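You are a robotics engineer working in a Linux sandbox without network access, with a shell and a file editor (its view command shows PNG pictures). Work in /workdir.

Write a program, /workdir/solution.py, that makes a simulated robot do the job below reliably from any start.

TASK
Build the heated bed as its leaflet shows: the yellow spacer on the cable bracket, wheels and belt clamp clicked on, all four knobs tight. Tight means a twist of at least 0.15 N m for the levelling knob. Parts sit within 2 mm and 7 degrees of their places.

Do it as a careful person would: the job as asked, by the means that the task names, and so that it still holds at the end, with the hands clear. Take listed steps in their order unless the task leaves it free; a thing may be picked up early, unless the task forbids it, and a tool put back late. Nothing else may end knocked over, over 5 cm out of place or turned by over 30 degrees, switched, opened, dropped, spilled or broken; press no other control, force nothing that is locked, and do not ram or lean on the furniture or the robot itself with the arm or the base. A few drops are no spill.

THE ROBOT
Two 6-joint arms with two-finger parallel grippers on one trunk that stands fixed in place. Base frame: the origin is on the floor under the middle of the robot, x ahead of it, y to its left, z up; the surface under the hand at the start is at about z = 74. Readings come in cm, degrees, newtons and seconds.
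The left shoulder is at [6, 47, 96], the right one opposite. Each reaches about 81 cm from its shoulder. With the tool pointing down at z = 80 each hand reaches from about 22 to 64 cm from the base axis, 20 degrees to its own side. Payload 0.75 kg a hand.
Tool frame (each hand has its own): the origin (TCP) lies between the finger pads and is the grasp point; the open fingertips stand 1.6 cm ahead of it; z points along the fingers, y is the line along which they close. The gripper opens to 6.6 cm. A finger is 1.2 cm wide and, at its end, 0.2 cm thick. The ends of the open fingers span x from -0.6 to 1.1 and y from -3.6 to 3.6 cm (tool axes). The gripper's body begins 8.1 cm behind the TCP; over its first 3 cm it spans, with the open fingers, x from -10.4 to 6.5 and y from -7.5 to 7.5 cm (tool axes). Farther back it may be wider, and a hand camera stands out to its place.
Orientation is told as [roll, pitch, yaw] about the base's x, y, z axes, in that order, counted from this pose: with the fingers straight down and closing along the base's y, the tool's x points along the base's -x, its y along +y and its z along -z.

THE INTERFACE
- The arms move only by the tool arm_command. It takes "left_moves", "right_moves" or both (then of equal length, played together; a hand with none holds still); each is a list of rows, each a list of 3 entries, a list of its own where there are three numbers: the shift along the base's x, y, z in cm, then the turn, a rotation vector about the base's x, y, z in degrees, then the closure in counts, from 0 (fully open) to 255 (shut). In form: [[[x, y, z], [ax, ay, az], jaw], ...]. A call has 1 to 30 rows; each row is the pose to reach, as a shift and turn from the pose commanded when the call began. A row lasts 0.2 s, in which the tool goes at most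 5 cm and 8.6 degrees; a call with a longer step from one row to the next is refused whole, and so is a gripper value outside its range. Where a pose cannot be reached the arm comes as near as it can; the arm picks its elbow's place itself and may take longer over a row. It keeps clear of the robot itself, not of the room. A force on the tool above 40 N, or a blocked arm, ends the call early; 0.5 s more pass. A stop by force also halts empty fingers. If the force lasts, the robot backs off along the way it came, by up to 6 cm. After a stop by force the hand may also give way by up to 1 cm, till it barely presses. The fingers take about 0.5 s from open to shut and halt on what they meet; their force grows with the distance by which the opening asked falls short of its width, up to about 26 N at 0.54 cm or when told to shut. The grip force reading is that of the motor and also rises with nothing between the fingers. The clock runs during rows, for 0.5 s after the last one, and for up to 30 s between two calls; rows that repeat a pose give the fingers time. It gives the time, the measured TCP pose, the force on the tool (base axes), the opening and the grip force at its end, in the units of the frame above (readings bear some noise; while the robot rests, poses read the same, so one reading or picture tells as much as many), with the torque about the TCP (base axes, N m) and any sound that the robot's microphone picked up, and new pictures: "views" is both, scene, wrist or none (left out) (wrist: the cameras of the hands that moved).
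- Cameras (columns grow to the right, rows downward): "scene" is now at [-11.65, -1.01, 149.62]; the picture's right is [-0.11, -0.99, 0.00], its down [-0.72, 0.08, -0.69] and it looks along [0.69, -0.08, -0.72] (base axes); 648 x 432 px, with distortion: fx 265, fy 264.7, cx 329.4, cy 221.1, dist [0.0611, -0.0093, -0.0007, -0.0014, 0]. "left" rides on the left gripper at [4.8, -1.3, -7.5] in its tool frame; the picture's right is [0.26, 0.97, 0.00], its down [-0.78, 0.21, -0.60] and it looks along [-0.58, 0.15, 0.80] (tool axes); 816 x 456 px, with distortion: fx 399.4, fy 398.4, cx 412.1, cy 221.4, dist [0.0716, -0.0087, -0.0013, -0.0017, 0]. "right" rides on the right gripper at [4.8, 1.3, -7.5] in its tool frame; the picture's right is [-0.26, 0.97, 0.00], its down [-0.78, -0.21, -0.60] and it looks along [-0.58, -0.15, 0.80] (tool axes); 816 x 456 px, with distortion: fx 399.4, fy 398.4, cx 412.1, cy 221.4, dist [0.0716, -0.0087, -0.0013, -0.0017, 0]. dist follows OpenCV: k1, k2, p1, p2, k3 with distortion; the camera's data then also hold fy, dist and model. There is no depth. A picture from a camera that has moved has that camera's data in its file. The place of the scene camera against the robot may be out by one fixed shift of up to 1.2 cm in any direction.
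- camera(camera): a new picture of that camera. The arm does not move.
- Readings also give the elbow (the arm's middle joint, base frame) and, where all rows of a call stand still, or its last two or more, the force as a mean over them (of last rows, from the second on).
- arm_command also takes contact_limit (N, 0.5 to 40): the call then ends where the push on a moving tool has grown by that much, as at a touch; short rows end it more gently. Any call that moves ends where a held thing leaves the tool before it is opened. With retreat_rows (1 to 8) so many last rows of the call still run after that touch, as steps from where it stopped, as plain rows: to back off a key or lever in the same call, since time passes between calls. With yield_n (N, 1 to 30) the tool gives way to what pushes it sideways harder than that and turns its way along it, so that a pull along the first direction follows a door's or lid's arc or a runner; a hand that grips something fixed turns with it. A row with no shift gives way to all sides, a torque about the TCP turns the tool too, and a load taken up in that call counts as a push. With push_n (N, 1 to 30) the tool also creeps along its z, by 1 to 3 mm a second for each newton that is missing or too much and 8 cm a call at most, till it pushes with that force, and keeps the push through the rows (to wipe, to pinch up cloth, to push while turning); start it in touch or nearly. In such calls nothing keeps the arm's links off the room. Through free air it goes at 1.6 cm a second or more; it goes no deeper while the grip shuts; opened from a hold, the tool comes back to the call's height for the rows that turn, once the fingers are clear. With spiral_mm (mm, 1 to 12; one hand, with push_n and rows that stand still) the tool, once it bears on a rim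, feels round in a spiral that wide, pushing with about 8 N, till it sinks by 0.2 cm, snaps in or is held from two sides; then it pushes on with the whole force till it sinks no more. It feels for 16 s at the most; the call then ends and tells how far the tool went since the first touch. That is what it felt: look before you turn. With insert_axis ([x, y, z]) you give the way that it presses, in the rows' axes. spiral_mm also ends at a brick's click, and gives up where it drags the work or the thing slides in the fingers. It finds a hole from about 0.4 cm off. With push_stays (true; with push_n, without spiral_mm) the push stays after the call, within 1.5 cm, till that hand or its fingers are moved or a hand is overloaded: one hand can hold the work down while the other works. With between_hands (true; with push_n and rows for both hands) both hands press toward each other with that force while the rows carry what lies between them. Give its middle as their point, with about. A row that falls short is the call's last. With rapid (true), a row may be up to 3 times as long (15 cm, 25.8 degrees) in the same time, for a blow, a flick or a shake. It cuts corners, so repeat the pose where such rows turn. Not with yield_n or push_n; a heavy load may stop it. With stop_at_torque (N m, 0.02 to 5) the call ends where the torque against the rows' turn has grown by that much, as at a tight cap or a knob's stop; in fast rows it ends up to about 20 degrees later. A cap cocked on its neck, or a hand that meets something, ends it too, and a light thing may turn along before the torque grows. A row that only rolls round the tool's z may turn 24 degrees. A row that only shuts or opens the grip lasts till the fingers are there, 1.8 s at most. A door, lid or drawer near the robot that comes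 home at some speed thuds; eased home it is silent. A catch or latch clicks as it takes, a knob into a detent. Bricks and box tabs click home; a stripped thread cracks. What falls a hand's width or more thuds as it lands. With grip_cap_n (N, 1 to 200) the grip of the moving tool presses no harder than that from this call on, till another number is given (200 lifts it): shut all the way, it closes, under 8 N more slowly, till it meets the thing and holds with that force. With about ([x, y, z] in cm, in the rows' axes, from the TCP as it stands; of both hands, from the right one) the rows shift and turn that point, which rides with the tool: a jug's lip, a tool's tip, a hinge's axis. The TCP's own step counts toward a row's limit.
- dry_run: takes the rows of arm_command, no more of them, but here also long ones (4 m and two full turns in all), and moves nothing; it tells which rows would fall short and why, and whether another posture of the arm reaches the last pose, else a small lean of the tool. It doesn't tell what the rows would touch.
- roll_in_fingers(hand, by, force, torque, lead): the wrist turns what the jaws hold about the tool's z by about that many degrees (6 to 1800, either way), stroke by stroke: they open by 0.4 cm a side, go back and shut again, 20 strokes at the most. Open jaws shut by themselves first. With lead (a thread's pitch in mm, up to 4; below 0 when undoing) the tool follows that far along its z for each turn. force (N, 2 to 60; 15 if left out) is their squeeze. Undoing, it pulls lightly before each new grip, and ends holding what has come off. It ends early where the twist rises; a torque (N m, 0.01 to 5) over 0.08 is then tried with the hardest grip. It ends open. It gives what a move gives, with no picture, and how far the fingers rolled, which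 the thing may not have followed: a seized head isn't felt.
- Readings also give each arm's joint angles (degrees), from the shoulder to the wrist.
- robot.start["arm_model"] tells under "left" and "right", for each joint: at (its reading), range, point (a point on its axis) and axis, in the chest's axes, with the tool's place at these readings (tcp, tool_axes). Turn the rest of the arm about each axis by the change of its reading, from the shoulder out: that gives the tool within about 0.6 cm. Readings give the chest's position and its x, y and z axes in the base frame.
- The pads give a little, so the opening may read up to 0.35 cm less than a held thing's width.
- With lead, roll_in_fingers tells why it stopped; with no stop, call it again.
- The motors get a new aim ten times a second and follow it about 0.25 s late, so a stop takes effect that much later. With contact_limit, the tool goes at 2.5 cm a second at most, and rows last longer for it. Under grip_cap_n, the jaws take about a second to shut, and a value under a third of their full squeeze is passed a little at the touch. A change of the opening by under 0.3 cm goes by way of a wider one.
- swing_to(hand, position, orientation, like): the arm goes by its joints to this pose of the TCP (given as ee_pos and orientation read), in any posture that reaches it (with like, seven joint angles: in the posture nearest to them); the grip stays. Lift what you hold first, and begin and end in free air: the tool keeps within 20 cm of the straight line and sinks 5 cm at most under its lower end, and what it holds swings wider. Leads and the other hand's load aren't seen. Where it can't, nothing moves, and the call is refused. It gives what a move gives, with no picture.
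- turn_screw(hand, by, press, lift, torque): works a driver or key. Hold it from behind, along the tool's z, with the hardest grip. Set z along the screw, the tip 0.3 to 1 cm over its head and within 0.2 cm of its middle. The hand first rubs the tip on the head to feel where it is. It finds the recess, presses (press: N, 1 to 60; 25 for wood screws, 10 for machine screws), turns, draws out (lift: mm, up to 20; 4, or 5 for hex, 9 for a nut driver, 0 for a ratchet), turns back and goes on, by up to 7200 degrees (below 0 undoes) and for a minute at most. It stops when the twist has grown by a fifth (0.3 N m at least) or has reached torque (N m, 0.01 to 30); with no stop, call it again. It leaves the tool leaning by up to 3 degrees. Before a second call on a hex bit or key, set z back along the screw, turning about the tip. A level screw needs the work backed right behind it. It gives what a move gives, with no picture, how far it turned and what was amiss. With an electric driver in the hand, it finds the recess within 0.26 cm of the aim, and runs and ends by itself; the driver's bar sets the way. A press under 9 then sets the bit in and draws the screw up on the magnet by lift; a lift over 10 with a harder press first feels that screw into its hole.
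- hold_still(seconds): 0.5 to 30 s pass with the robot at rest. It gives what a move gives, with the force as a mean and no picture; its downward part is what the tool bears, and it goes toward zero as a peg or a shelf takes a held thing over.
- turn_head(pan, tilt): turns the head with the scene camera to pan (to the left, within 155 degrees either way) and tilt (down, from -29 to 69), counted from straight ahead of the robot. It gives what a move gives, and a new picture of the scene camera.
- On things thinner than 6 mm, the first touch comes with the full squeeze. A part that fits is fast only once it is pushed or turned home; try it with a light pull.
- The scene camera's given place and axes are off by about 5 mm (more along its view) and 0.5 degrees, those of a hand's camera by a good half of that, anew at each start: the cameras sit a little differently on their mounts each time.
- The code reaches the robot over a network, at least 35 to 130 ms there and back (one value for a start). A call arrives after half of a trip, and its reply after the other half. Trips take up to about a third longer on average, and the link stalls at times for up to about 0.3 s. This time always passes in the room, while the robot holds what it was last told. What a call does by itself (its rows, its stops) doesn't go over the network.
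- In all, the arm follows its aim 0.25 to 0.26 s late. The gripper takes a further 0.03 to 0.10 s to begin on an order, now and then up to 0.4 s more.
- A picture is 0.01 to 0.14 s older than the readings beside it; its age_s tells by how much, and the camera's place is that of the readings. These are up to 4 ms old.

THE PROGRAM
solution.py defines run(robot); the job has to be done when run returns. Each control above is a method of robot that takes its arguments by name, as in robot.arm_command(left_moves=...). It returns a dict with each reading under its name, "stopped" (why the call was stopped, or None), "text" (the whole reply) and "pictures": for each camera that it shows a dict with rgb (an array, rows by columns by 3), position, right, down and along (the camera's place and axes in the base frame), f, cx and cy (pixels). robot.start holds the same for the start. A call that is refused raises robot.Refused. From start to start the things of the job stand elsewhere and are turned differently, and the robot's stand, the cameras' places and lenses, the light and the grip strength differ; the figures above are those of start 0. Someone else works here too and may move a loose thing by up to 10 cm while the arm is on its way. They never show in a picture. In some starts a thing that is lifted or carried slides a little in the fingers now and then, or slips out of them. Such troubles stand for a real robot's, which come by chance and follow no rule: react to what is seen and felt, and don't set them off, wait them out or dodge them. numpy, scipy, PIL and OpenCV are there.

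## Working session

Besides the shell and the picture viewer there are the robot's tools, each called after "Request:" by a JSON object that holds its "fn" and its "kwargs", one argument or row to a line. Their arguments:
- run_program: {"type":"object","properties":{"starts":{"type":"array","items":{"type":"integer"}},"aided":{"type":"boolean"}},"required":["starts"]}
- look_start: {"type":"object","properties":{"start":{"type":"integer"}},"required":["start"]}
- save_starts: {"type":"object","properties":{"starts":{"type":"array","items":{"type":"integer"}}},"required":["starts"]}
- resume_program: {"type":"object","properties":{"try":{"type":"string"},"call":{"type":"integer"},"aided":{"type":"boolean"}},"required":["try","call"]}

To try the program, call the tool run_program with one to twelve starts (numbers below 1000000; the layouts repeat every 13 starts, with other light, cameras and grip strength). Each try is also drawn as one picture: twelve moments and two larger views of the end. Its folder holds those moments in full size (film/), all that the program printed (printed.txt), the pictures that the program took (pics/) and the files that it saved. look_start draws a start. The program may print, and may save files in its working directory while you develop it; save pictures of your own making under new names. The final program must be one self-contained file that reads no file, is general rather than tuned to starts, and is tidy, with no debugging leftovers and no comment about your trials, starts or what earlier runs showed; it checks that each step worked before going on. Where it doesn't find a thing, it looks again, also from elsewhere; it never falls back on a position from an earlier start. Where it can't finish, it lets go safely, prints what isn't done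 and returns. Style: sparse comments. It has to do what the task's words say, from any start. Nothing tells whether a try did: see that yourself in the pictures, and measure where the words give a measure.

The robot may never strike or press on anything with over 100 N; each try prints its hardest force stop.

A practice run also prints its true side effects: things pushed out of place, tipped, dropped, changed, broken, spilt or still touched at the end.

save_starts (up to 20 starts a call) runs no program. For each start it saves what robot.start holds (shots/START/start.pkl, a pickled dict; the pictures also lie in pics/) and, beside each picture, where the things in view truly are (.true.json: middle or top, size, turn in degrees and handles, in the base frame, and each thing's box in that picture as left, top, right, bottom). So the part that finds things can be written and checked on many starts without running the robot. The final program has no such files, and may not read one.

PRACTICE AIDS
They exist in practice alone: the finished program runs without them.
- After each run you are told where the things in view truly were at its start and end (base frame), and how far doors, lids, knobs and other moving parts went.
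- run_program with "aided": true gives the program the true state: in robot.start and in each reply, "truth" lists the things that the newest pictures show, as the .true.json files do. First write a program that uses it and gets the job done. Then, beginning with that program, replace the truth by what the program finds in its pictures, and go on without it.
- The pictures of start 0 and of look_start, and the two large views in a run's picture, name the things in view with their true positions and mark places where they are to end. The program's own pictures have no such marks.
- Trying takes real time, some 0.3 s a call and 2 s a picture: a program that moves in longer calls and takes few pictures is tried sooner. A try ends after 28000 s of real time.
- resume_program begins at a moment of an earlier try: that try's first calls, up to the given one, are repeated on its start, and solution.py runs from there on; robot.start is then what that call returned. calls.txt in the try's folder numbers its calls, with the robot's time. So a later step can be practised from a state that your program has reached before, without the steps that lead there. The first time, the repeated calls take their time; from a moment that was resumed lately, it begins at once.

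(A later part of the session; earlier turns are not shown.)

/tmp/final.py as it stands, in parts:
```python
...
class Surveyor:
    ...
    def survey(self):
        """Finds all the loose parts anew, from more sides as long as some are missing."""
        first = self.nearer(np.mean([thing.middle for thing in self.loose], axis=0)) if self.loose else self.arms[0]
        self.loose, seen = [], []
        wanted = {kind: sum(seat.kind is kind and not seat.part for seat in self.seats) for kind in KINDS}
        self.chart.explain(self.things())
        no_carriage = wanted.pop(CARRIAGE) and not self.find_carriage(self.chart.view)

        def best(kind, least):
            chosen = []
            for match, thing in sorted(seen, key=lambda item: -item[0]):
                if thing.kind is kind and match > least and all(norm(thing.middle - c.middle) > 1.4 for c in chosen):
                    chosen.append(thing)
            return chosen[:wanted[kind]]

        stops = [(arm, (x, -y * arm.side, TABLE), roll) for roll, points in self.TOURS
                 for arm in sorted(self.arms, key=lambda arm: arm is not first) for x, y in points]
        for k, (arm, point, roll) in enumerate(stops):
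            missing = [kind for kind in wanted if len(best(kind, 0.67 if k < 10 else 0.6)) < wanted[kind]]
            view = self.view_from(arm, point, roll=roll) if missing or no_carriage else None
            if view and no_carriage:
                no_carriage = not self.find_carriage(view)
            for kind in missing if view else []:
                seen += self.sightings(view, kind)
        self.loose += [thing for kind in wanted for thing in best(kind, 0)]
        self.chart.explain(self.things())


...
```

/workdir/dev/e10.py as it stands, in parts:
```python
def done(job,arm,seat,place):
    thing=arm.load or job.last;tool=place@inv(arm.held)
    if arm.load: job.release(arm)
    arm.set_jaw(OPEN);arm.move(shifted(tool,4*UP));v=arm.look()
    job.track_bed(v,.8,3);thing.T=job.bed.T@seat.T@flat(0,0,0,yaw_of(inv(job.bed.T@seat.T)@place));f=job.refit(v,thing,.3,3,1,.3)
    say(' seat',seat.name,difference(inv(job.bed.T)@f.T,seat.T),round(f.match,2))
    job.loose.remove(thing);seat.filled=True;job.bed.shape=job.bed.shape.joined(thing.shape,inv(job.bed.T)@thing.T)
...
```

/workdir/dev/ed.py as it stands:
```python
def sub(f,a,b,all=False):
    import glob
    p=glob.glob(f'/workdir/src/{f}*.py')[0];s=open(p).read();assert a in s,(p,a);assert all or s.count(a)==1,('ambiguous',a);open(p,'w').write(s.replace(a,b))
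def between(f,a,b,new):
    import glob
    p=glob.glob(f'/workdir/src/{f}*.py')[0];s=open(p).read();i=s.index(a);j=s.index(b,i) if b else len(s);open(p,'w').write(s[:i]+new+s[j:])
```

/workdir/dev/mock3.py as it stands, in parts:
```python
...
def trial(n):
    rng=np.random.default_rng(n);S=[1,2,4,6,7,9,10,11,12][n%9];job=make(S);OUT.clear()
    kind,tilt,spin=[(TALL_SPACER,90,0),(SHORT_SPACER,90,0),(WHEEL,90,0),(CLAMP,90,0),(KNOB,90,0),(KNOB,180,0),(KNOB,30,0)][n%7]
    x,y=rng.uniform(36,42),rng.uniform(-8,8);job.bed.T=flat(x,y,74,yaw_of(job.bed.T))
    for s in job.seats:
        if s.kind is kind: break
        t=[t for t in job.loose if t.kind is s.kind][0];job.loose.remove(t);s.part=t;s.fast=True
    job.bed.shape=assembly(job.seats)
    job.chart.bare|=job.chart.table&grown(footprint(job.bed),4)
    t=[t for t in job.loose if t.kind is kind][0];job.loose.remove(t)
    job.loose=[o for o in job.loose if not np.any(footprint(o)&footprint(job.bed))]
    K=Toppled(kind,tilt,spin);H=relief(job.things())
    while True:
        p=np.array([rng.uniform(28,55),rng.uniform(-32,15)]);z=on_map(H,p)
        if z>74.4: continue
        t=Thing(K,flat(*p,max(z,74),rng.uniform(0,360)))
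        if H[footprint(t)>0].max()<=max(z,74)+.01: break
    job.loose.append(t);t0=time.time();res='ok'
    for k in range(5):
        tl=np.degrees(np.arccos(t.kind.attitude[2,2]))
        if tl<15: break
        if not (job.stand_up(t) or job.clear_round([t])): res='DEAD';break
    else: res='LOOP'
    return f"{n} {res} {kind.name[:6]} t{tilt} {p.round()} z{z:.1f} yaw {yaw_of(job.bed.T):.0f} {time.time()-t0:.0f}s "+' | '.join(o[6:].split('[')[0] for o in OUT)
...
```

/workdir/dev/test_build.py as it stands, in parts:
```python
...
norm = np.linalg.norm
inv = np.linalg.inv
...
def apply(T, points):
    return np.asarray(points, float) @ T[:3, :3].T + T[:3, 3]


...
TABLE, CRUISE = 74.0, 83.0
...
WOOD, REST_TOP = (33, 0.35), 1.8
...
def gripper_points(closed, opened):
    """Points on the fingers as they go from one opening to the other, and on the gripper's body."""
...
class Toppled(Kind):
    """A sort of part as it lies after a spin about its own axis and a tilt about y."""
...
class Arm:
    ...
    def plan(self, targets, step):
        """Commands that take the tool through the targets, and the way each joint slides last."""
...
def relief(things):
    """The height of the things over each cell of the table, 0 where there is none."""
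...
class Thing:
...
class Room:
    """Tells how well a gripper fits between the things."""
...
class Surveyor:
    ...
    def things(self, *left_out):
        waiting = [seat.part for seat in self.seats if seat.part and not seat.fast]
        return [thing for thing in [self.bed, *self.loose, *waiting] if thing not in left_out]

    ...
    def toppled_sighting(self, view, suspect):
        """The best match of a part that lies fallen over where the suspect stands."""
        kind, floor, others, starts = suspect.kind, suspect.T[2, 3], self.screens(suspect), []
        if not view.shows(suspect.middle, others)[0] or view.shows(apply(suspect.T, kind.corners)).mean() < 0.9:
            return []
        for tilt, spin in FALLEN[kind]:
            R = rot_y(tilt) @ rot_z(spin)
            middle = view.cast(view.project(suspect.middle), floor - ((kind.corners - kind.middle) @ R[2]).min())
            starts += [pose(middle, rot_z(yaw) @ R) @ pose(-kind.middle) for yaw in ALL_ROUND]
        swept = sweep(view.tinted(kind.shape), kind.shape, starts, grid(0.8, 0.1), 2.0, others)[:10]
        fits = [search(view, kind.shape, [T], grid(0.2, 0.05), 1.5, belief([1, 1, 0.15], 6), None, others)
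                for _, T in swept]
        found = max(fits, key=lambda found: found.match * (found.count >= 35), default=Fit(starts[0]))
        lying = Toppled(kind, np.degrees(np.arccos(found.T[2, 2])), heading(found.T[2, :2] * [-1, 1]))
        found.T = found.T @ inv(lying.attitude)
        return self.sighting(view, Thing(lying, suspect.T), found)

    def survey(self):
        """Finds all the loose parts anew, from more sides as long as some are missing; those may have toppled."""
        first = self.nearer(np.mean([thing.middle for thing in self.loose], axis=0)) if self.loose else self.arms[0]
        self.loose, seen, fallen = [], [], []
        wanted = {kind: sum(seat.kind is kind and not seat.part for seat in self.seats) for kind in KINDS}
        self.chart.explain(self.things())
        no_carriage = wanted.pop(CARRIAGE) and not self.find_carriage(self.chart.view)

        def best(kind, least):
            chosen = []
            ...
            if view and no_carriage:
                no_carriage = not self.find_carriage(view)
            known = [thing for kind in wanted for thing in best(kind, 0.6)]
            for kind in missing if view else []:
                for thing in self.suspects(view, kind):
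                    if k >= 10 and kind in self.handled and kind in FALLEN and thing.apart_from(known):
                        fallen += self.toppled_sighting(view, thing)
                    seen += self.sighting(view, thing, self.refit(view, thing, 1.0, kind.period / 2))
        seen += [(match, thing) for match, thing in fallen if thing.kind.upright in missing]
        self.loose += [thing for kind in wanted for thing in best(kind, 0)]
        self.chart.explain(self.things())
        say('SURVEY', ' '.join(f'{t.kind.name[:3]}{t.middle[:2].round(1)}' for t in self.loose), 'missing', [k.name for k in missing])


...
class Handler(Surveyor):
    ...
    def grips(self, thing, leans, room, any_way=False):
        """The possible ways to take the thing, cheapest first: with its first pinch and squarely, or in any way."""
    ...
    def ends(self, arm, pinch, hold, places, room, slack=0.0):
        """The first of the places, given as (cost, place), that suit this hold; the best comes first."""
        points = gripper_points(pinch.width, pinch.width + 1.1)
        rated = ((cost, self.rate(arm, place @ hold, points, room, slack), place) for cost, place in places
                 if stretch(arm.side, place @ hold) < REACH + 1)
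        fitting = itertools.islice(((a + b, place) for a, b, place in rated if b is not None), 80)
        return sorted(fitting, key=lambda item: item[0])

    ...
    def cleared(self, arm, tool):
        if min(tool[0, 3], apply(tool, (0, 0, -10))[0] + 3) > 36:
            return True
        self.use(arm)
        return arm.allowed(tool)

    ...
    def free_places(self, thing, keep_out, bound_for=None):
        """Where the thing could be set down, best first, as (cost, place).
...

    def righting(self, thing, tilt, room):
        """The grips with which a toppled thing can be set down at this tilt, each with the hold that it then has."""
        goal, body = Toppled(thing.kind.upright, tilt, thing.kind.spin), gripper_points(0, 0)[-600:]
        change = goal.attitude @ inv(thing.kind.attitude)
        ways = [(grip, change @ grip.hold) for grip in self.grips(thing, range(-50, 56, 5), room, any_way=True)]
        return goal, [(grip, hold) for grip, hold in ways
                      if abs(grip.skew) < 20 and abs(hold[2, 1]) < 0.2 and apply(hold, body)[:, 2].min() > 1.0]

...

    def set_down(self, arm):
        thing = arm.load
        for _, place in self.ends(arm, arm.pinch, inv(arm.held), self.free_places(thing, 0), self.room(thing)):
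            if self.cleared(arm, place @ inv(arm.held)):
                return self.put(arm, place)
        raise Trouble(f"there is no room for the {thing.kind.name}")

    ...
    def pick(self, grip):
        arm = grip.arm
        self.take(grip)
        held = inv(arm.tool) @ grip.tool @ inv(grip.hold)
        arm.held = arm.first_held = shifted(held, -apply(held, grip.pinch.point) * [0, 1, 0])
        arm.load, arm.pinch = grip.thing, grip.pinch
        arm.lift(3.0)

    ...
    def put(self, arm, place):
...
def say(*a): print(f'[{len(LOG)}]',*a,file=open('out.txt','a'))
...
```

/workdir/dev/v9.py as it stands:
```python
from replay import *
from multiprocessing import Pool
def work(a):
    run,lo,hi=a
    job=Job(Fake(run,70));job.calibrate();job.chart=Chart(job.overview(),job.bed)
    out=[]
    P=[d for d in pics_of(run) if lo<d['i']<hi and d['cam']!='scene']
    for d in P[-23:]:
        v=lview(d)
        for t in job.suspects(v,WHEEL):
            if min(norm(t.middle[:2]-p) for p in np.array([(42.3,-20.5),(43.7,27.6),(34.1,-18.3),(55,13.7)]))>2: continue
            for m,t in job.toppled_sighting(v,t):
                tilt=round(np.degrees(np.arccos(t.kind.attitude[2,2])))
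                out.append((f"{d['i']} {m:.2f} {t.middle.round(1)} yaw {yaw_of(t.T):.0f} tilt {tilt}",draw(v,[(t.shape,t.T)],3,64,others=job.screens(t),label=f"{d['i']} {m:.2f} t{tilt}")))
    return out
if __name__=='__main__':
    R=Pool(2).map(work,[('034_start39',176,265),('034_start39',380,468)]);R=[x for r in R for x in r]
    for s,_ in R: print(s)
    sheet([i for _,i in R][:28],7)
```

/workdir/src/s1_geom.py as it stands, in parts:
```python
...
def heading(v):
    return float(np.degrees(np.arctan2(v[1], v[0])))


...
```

View /workdir/pics/a.png

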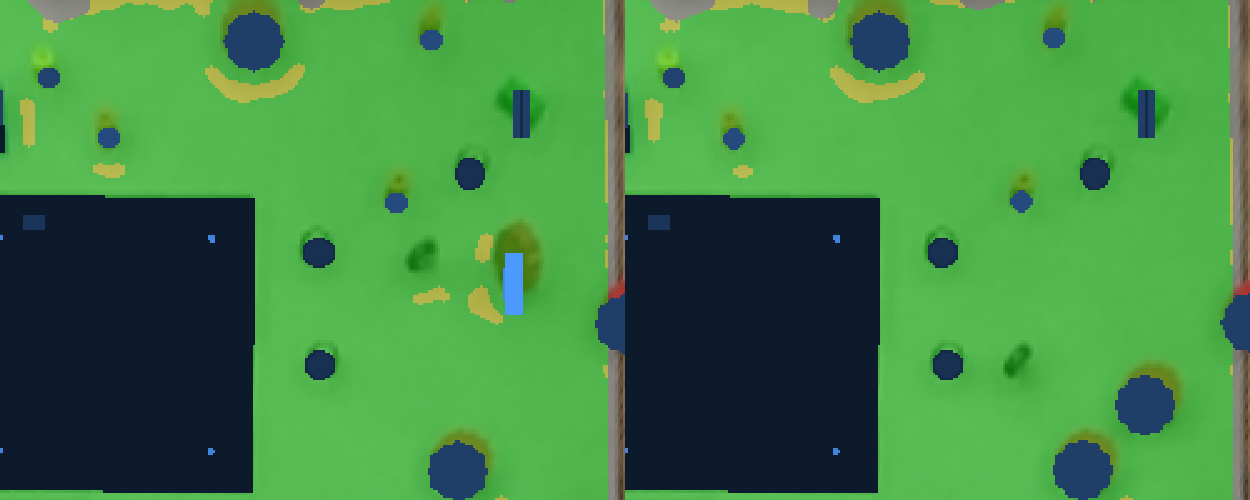

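```bash
cd /workdir/dev; cat > /tmp/e.py <<'E'
from ed import *
between('s8','    def righting(self','    def set_down(','''    def righting(self, thing, goal, room):
        """The grips with which a toppled thing can be set down as the goal lies, each with the hold it then has."""
        change, body = goal.attitude @ inv(thing.kind.attitude), gripper_points(0, 0)[-600:]
        for grip in self.grips(thing, range(-50, 56, 5), room, any_way=True):
            hold = change @ grip.hold
            if abs(grip.skew) < 20 and abs(hold[2, 1]) < 0.2 and apply(hold, body)[:, 2].min() > 1.0:
                if self.cleared(grip.arm, grip.tool):
                    yield grip, hold

    def stand_up(self, thing):
        """Sets a toppled part on its foot, or else on its side at a place from which that can be done.

        Round parts stand on either end. Returns whether there was a way.
        """
        cluttered = np.float32(TABLE + REST_TOP + 0.5) * (self.chart.table > self.chart.bare)
        room = Room(np.maximum.reduce([relief(self.things(thing)), self.chart.heights, cluttered]))
        tilts = (0, 12, 90) if thing.kind.upright.period else (0, 180, 12, 168, 90)
        goals = [Toppled(thing.kind.upright, tilt, thing.kind.spin) for tilt in tilts]
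        for goal in goals:
            ways = list(itertools.islice(self.righting(thing, goal, room), 8))
            places = self.free_places(Thing(goal, thing.T), 0)[::7] if ways else []
            plans = [(grip.cost + cost, grip, hold, place) for grip, hold in ways
                     for cost, place in self.ends(grip.arm, grip.pinch, hold, places, room)[:40:2]]
            for _, grip, hold, place in sorted(plans, key=lambda plan: plan[0]):
                onward = (any(self.righting(Thing(goal, place), end, room)) for end in goals[:len(goals) // 2])
                if (goal is not goals[-1] or any(onward)) and self.cleared(grip.arm, place @ hold):
                    say('STAND', thing.kind.name, grip.arm.name, 'lean', grip.lean, 'tilt', tilts[goals.index(goal)], thing.middle, '->', place[:3, 3], round(_), 't', self.link.reply['t'])
                    self.pick(grip)
                    grip.arm.held = grip.arm.first_held = grip.arm.held @ grip.hold @ inv(hold)
                    grip.arm.pinch = goal.pinches[thing.kind.pinches.index(grip.pinch)]
                    thing.kind, thing.shape, self.lost = goal, goal.shape, True
                    self.put(grip.arm, place)
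                    return True
        return False

''')
sub('s8','''        seen += [(match, thing) for match, thing in fallen if thing.kind.upright in missing]
''','''        for match, thing in fallen:
            agreeing = sum(norm(thing.middle - other.middle) < 0.6 for _, other in fallen)
            seen += [(match - 0.04 * max(3 - agreeing, 0), thing)] * (thing.kind.upright in missing)
''')
E
PYTHONPATH=. python3 /tmp/e.py; sed -i 's/if tl<15: break/if tl<15 or (tl>165 and not kind.period): break/' mock3.py; time timeout 500 python3 mock3.py 0 42 | cut -c1-150
```

```text
0 ok orange t90 [ 29. -31.] z0.0 yaw -92 2s oran r-25/12/w1.6 ->t168
1 ok yellow t90 [32. 13.] z74.3 yaw -97 2s yell l-40/12/w1.6 ->t180
2 ok wheel t90 [ 50. -28.] z0.0 yaw -87 2s whee r-25/12/w2.4 ->t12
3 ok belt c t90 [ 48. -27.] z0.0 yaw -90 4s belt r0/0/w1.4 ->t90 | belt r-40/-12/w3.6 ->t0
4 ok knob t90 [ 44. -14.] z0.0 yaw -90 2s knob r-40/0/w4.8 ->t0
5 ok knob t180 [ 38. -13.] z0.0 yaw -90 4s knob r-30/0/w4.8 ->t90 | knob r-40/0/w4.8 ->t0
6 ok knob t30 [ 31. -30.] z0.0 yaw 86 1s knob r0/0/w4.8 ->t0
7 ok orange t90 [ 49. -21.] z0.0 yaw -90 4s oran r0/-12/w1.8 ->t90 | oran r-40/12/w1.6 ->t0
8 ok yellow t90 [37.  5.] z74.3 yaw -90 1s yell r-40/-12/w1.6 ->t0
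9 ok wheel t90 [44.  5.] z74.3 yaw -92 5s whee l0/0/w1.0 ->t90 | whee l-40/12/w2.4 ->t0
10 ok belt c t90 [32.  0.] z74.3 yaw -97 3s belt r0/0/w1.4 ->t90 | belt r45/12/w3.6 ->t0
11 ok knob t90 [32. 12.] z74.3 yaw -87 2s knob l45/0/w4.8 ->t0
12 ok knob t180 [ 33. -24.] z0.0 yaw -90 4s knob r-35/12/w4.8 ->t90 | knob r-40/0/w4.8 ->t0
13 ok knob t30 [ 50. -20.] z0.0 yaw -90 1s knob r0/0/w4.8 ->t0
14 ok orange t90 [47.  8.] z74.3 yaw -90 5s oran l0/0/w1.8 ->t90 | oran l45/0/w1.6 ->t0
15 ok yellow t90 [ 37. -30.] z0.0 yaw 86 1s yell r-40/0/w1.6 ->t180
16 ok wheel t90 [ 31. -16.] z0.0 yaw -90 1s whee r-25/-12/w2.4 ->t12
17 ok belt c t90 [ 43. -15.] z74.3 yaw -90 1s belt r-25/-12/w3.6 ->t12
18 ok knob t90 [ 36. -28.] z0.0 yaw -92 1s knob r-40/-12/w4.8 ->t0
19 DEAD knob t180 [ 35. -29.] z0.0 yaw -97 1s 
20 ok knob t30 [ 39. -29.] z0.0 yaw -87 1s knob r30/12/w4.8 ->t12
21 ok orange t90 [ 47. -28.] z0.0 yaw -90 2s oran r35/0/w1.6 ->t168
22 ok yellow t90 [30. -1.] z74.3 yaw -90 2s yell r-40/0/w1.6 ->t0
23 ok wheel t90 [ 31. -27.] z0.0 yaw -90 1s whee r-45/12/w2.4 ->t180
24 ok belt c t90 [ 52. -28.] z0.0 yaw 86 2s belt r-25/0/w3.6 ->t12
25 ok knob t90 [33. 15.] z0.0 yaw -90 3s knob l-40/0/w4.8 ->t0
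26 DEAD knob t180 [ 42. -16.] z74.3 yaw -90 3s knob r0/0/w4.7 ->t0
27 ok knob t30 [ 49. -32.] z0.0 yaw -92 1s knob r0/12/w4.8 ->t0
28 ok orange t90 [37.  9.] z74.3 yaw -97 2s oran l45/0/w1.6 ->t180
29 ok yellow t90 [ 39. -14.] z0.0 yaw -87 1s yell r45/-12/w1.6 ->t0
30 ok wheel t90 [ 51. -17.] z0.0 yaw -90 2s whee r-30/0/w2.4 ->t168
31 ok belt c t90 [ 46. -30.] z0.0 yaw -90 1s belt r-40/0/w3.6 ->t0
32 ok knob t90 [ 38. -17.] z0.0 yaw -90 1s knob r-40/0/w4.8 ->t0
33 ok knob t180 [ 53. -20.] z0.0 yaw 86 3s knob r-30/-12/w4.8 ->t90 | knob r-40/-12/w4.8 ->t0
34 DEAD knob t30 [35. -1.] z74.3 yaw -90 1s 
35 ok orange t90 [53. 13.] z0.0 yaw -90 2s oran l-40/0/w1.6 ->t180
36 ok yellow t90 [ 52. -13.] z0.0 yaw -92 1s yell r45/0/w1.6 ->t0
37 ok wheel t90 [30.  1.] z74.3 yaw -97 2s whee r50/0/w2.4 ->t180
38 ok belt c t90 [47. -2.] z74.3 yaw -87 3s belt r-10/12/w3.6 ->t90 | belt r45/-12/w3.6 ->t0
39 ok knob t90 [ 32. -18.] z0.0 yaw -90 2s knob r-40/-12/w4.8 ->t0
40 DEAD knob t180 [ 31. -27.] z0.0 yaw -90 4s knob r0/0/w4.7 ->t0
41 ok knob t30 [31.  7.] z74.3 yaw -90 1s knob l5/-12/w4.8 ->t0
real	1m9.597s
user	2m13.949s
sys	0m1.186s
```

```bash
cd /workdir/dev; cat > /tmp/e.py <<'E'
from ed import *
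sub('s8','''        tilts = (0, 12, 90) if thing.kind.upright.period else (0, 180, 12, 168, 90)
        goals = [Toppled(thing.kind.upright, tilt, thing.kind.spin) for tilt in tilts]
        for goal in goals:
''','''        standing, nearly = ([0], [12]) if thing.kind.upright.period else ([0, 180], [12, 168])
        goals = {tilt: Toppled(thing.kind.upright, tilt, thing.kind.spin) for tilt in standing + nearly + [90]}
        for tilt, goal in goals.items():
''')
sub('s8','''                onward = (any(self.righting(Thing(goal, place), end, room)) for end in goals[:len(goals) // 2])
                if (goal is not goals[-1] or any(onward)) and''','''                onward = (any(self.righting(Thing(goal, place), goals[end], room)) for end in standing)
                if (tilt != 90 or any(onward)) and''')
sub('s8',"tilts[goals.index(goal)]","tilt")
sub('s8','''            agreeing = sum(norm(thing.middle - other.middle) < 0.6 for _, other in fallen)
            seen += [(match - 0.04 * max(3 - agreeing, 0), thing)] * (thing.kind.upright in missing)
''','''            if thing.kind.upright in missing:
                agreeing = sum(norm(thing.middle - other.middle) < 0.6 for _, other in fallen)
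                seen.append((match - 0.04 * max(3 - agreeing, 0), thing))
''')
sub('s8','''        """Finds all the loose parts anew, from more sides as long as some are missing; those may have toppled."""''',
'''        """Finds all the loose parts anew, from more sides as long as some are missing.

        A part that is still missing then is taken to have toppled, if parts of its kind have been handled.
        """''')
E
PYTHONPATH=. python3 /tmp/e.py; timeout 200 python3 mock3.py 0 8 | cut -c1-150; cd ..; python3 dev/final.py /tmp/final_new.py; diff dev/old/final_032.py /tmp/final_new.py | grep -c '^[<>]'; sed -n 1,40p /tmp/final_new.py
```

```text
0 ok orange t90 [ 29. -31.] z0.0 yaw -92 2s oran r-25/12/w1.6 ->t168
1 ok yellow t90 [32. 13.] z74.3 yaw -97 1s yell l-40/12/w1.6 ->t180
2 ok wheel t90 [ 50. -28.] z0.0 yaw -87 3s whee r-25/12/w2.4 ->t12
3 ok belt c t90 [ 48. -27.] z0.0 yaw -90 4s belt r0/0/w1.4 ->t90 | belt r-40/-12/w3.6 ->t0
4 ok knob t90 [ 44. -14.] z0.0 yaw -90 2s knob r-40/0/w4.8 ->t0
5 ok knob t180 [ 38. -13.] z0.0 yaw -90 4s knob r-30/0/w4.8 ->t90 | knob r-40/0/w4.8 ->t0
6 ok knob t30 [ 31. -30.] z0.0 yaw 86 1s knob r0/0/w4.8 ->t0
7 ok orange t90 [ 49. -21.] z0.0 yaw -90 3s oran r0/-12/w1.8 ->t90 | oran r-40/12/w1.6 ->t0
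unused def run
2172 lines
198
"""Assembles the heated bed: bracket, spacers, carriage, wheels, belt clamp, knobs.

Units are cm and degrees. Poses are 4x4 matrices in the base frame.
"""
import copy
import itertools

import cv2
import numpy as np
from scipy.optimize import least_squares
from scipy.spatial import ConvexHull
from scipy.spatial.transform import Rotation

# ---------------------------------------------------------------- geometry

UP = np.array([0.0, 0.0, 1.0])
TOOL_DOWN = np.diag([-1.0, 1.0, -1.0])
norm = np.linalg.norm
inv = np.linalg.inv


def turn(vector):
    return cv2.Rodrigues(np.radians(np.asarray(vector, float)))[0]


def turn_of(R):
    return Rotation.from_matrix(R).as_rotvec(degrees=True)


def rot_y(angle):
    c, s = np.cos(np.radians(angle)), np.sin(np.radians(angle))
    return np.array([[c, 0, s], [0, 1, 0], [-s, 0, c]])


def rot_z(angle):
    c, s = np.cos(np.radians(angle)), np.sin(np.radians(angle))
    return np.array([[c, -s, 0], [s, c, 0], [0, 0, 1]])


def pose(position=(0, 0, 0), R=None):
```

```bash
cd /workdir/dev; cat > /tmp/e.py <<'E'
from ed import *
sub('s8','''        lying = Toppled(kind, np.degrees(np.arccos(found.T[2, 2])), heading(found.T[2, :2] * [-1, 1]))
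''','''        x, y, z = found.T[2, :3]
        lying = Toppled(kind, heading((z, np.hypot(x, y))), heading((-x, y)))
''')
E
PYTHONPATH=. python3 /tmp/e.py; grep -n "def heading" -A3 ../src/s1_geom.py; python3 v9.py | head -4; cd ..; python3 dev/final.py solution.py; cp solution.py dev/old/final_035.py; rm -rf dev/old/src_035; cp -r src dev/old/src_035; grep -n "open(\|say(" solution.py
```

```text
69:def heading(v):
70-    return float(np.degrees(np.arctan2(v[1], v[0])))
71-
72-
223 0.75 [ 42.6 -20.6  75.2] yaw 31 tilt 88
245 0.68 [ 42.4 -20.7  75.2] yaw 28 tilt 86
249 0.76 [55.  13.1 75. ] yaw 93 tilt 36
262 0.61 [52.8 13.1 75.2] yaw 20 tilt 94
unused def run
2173 lines
```

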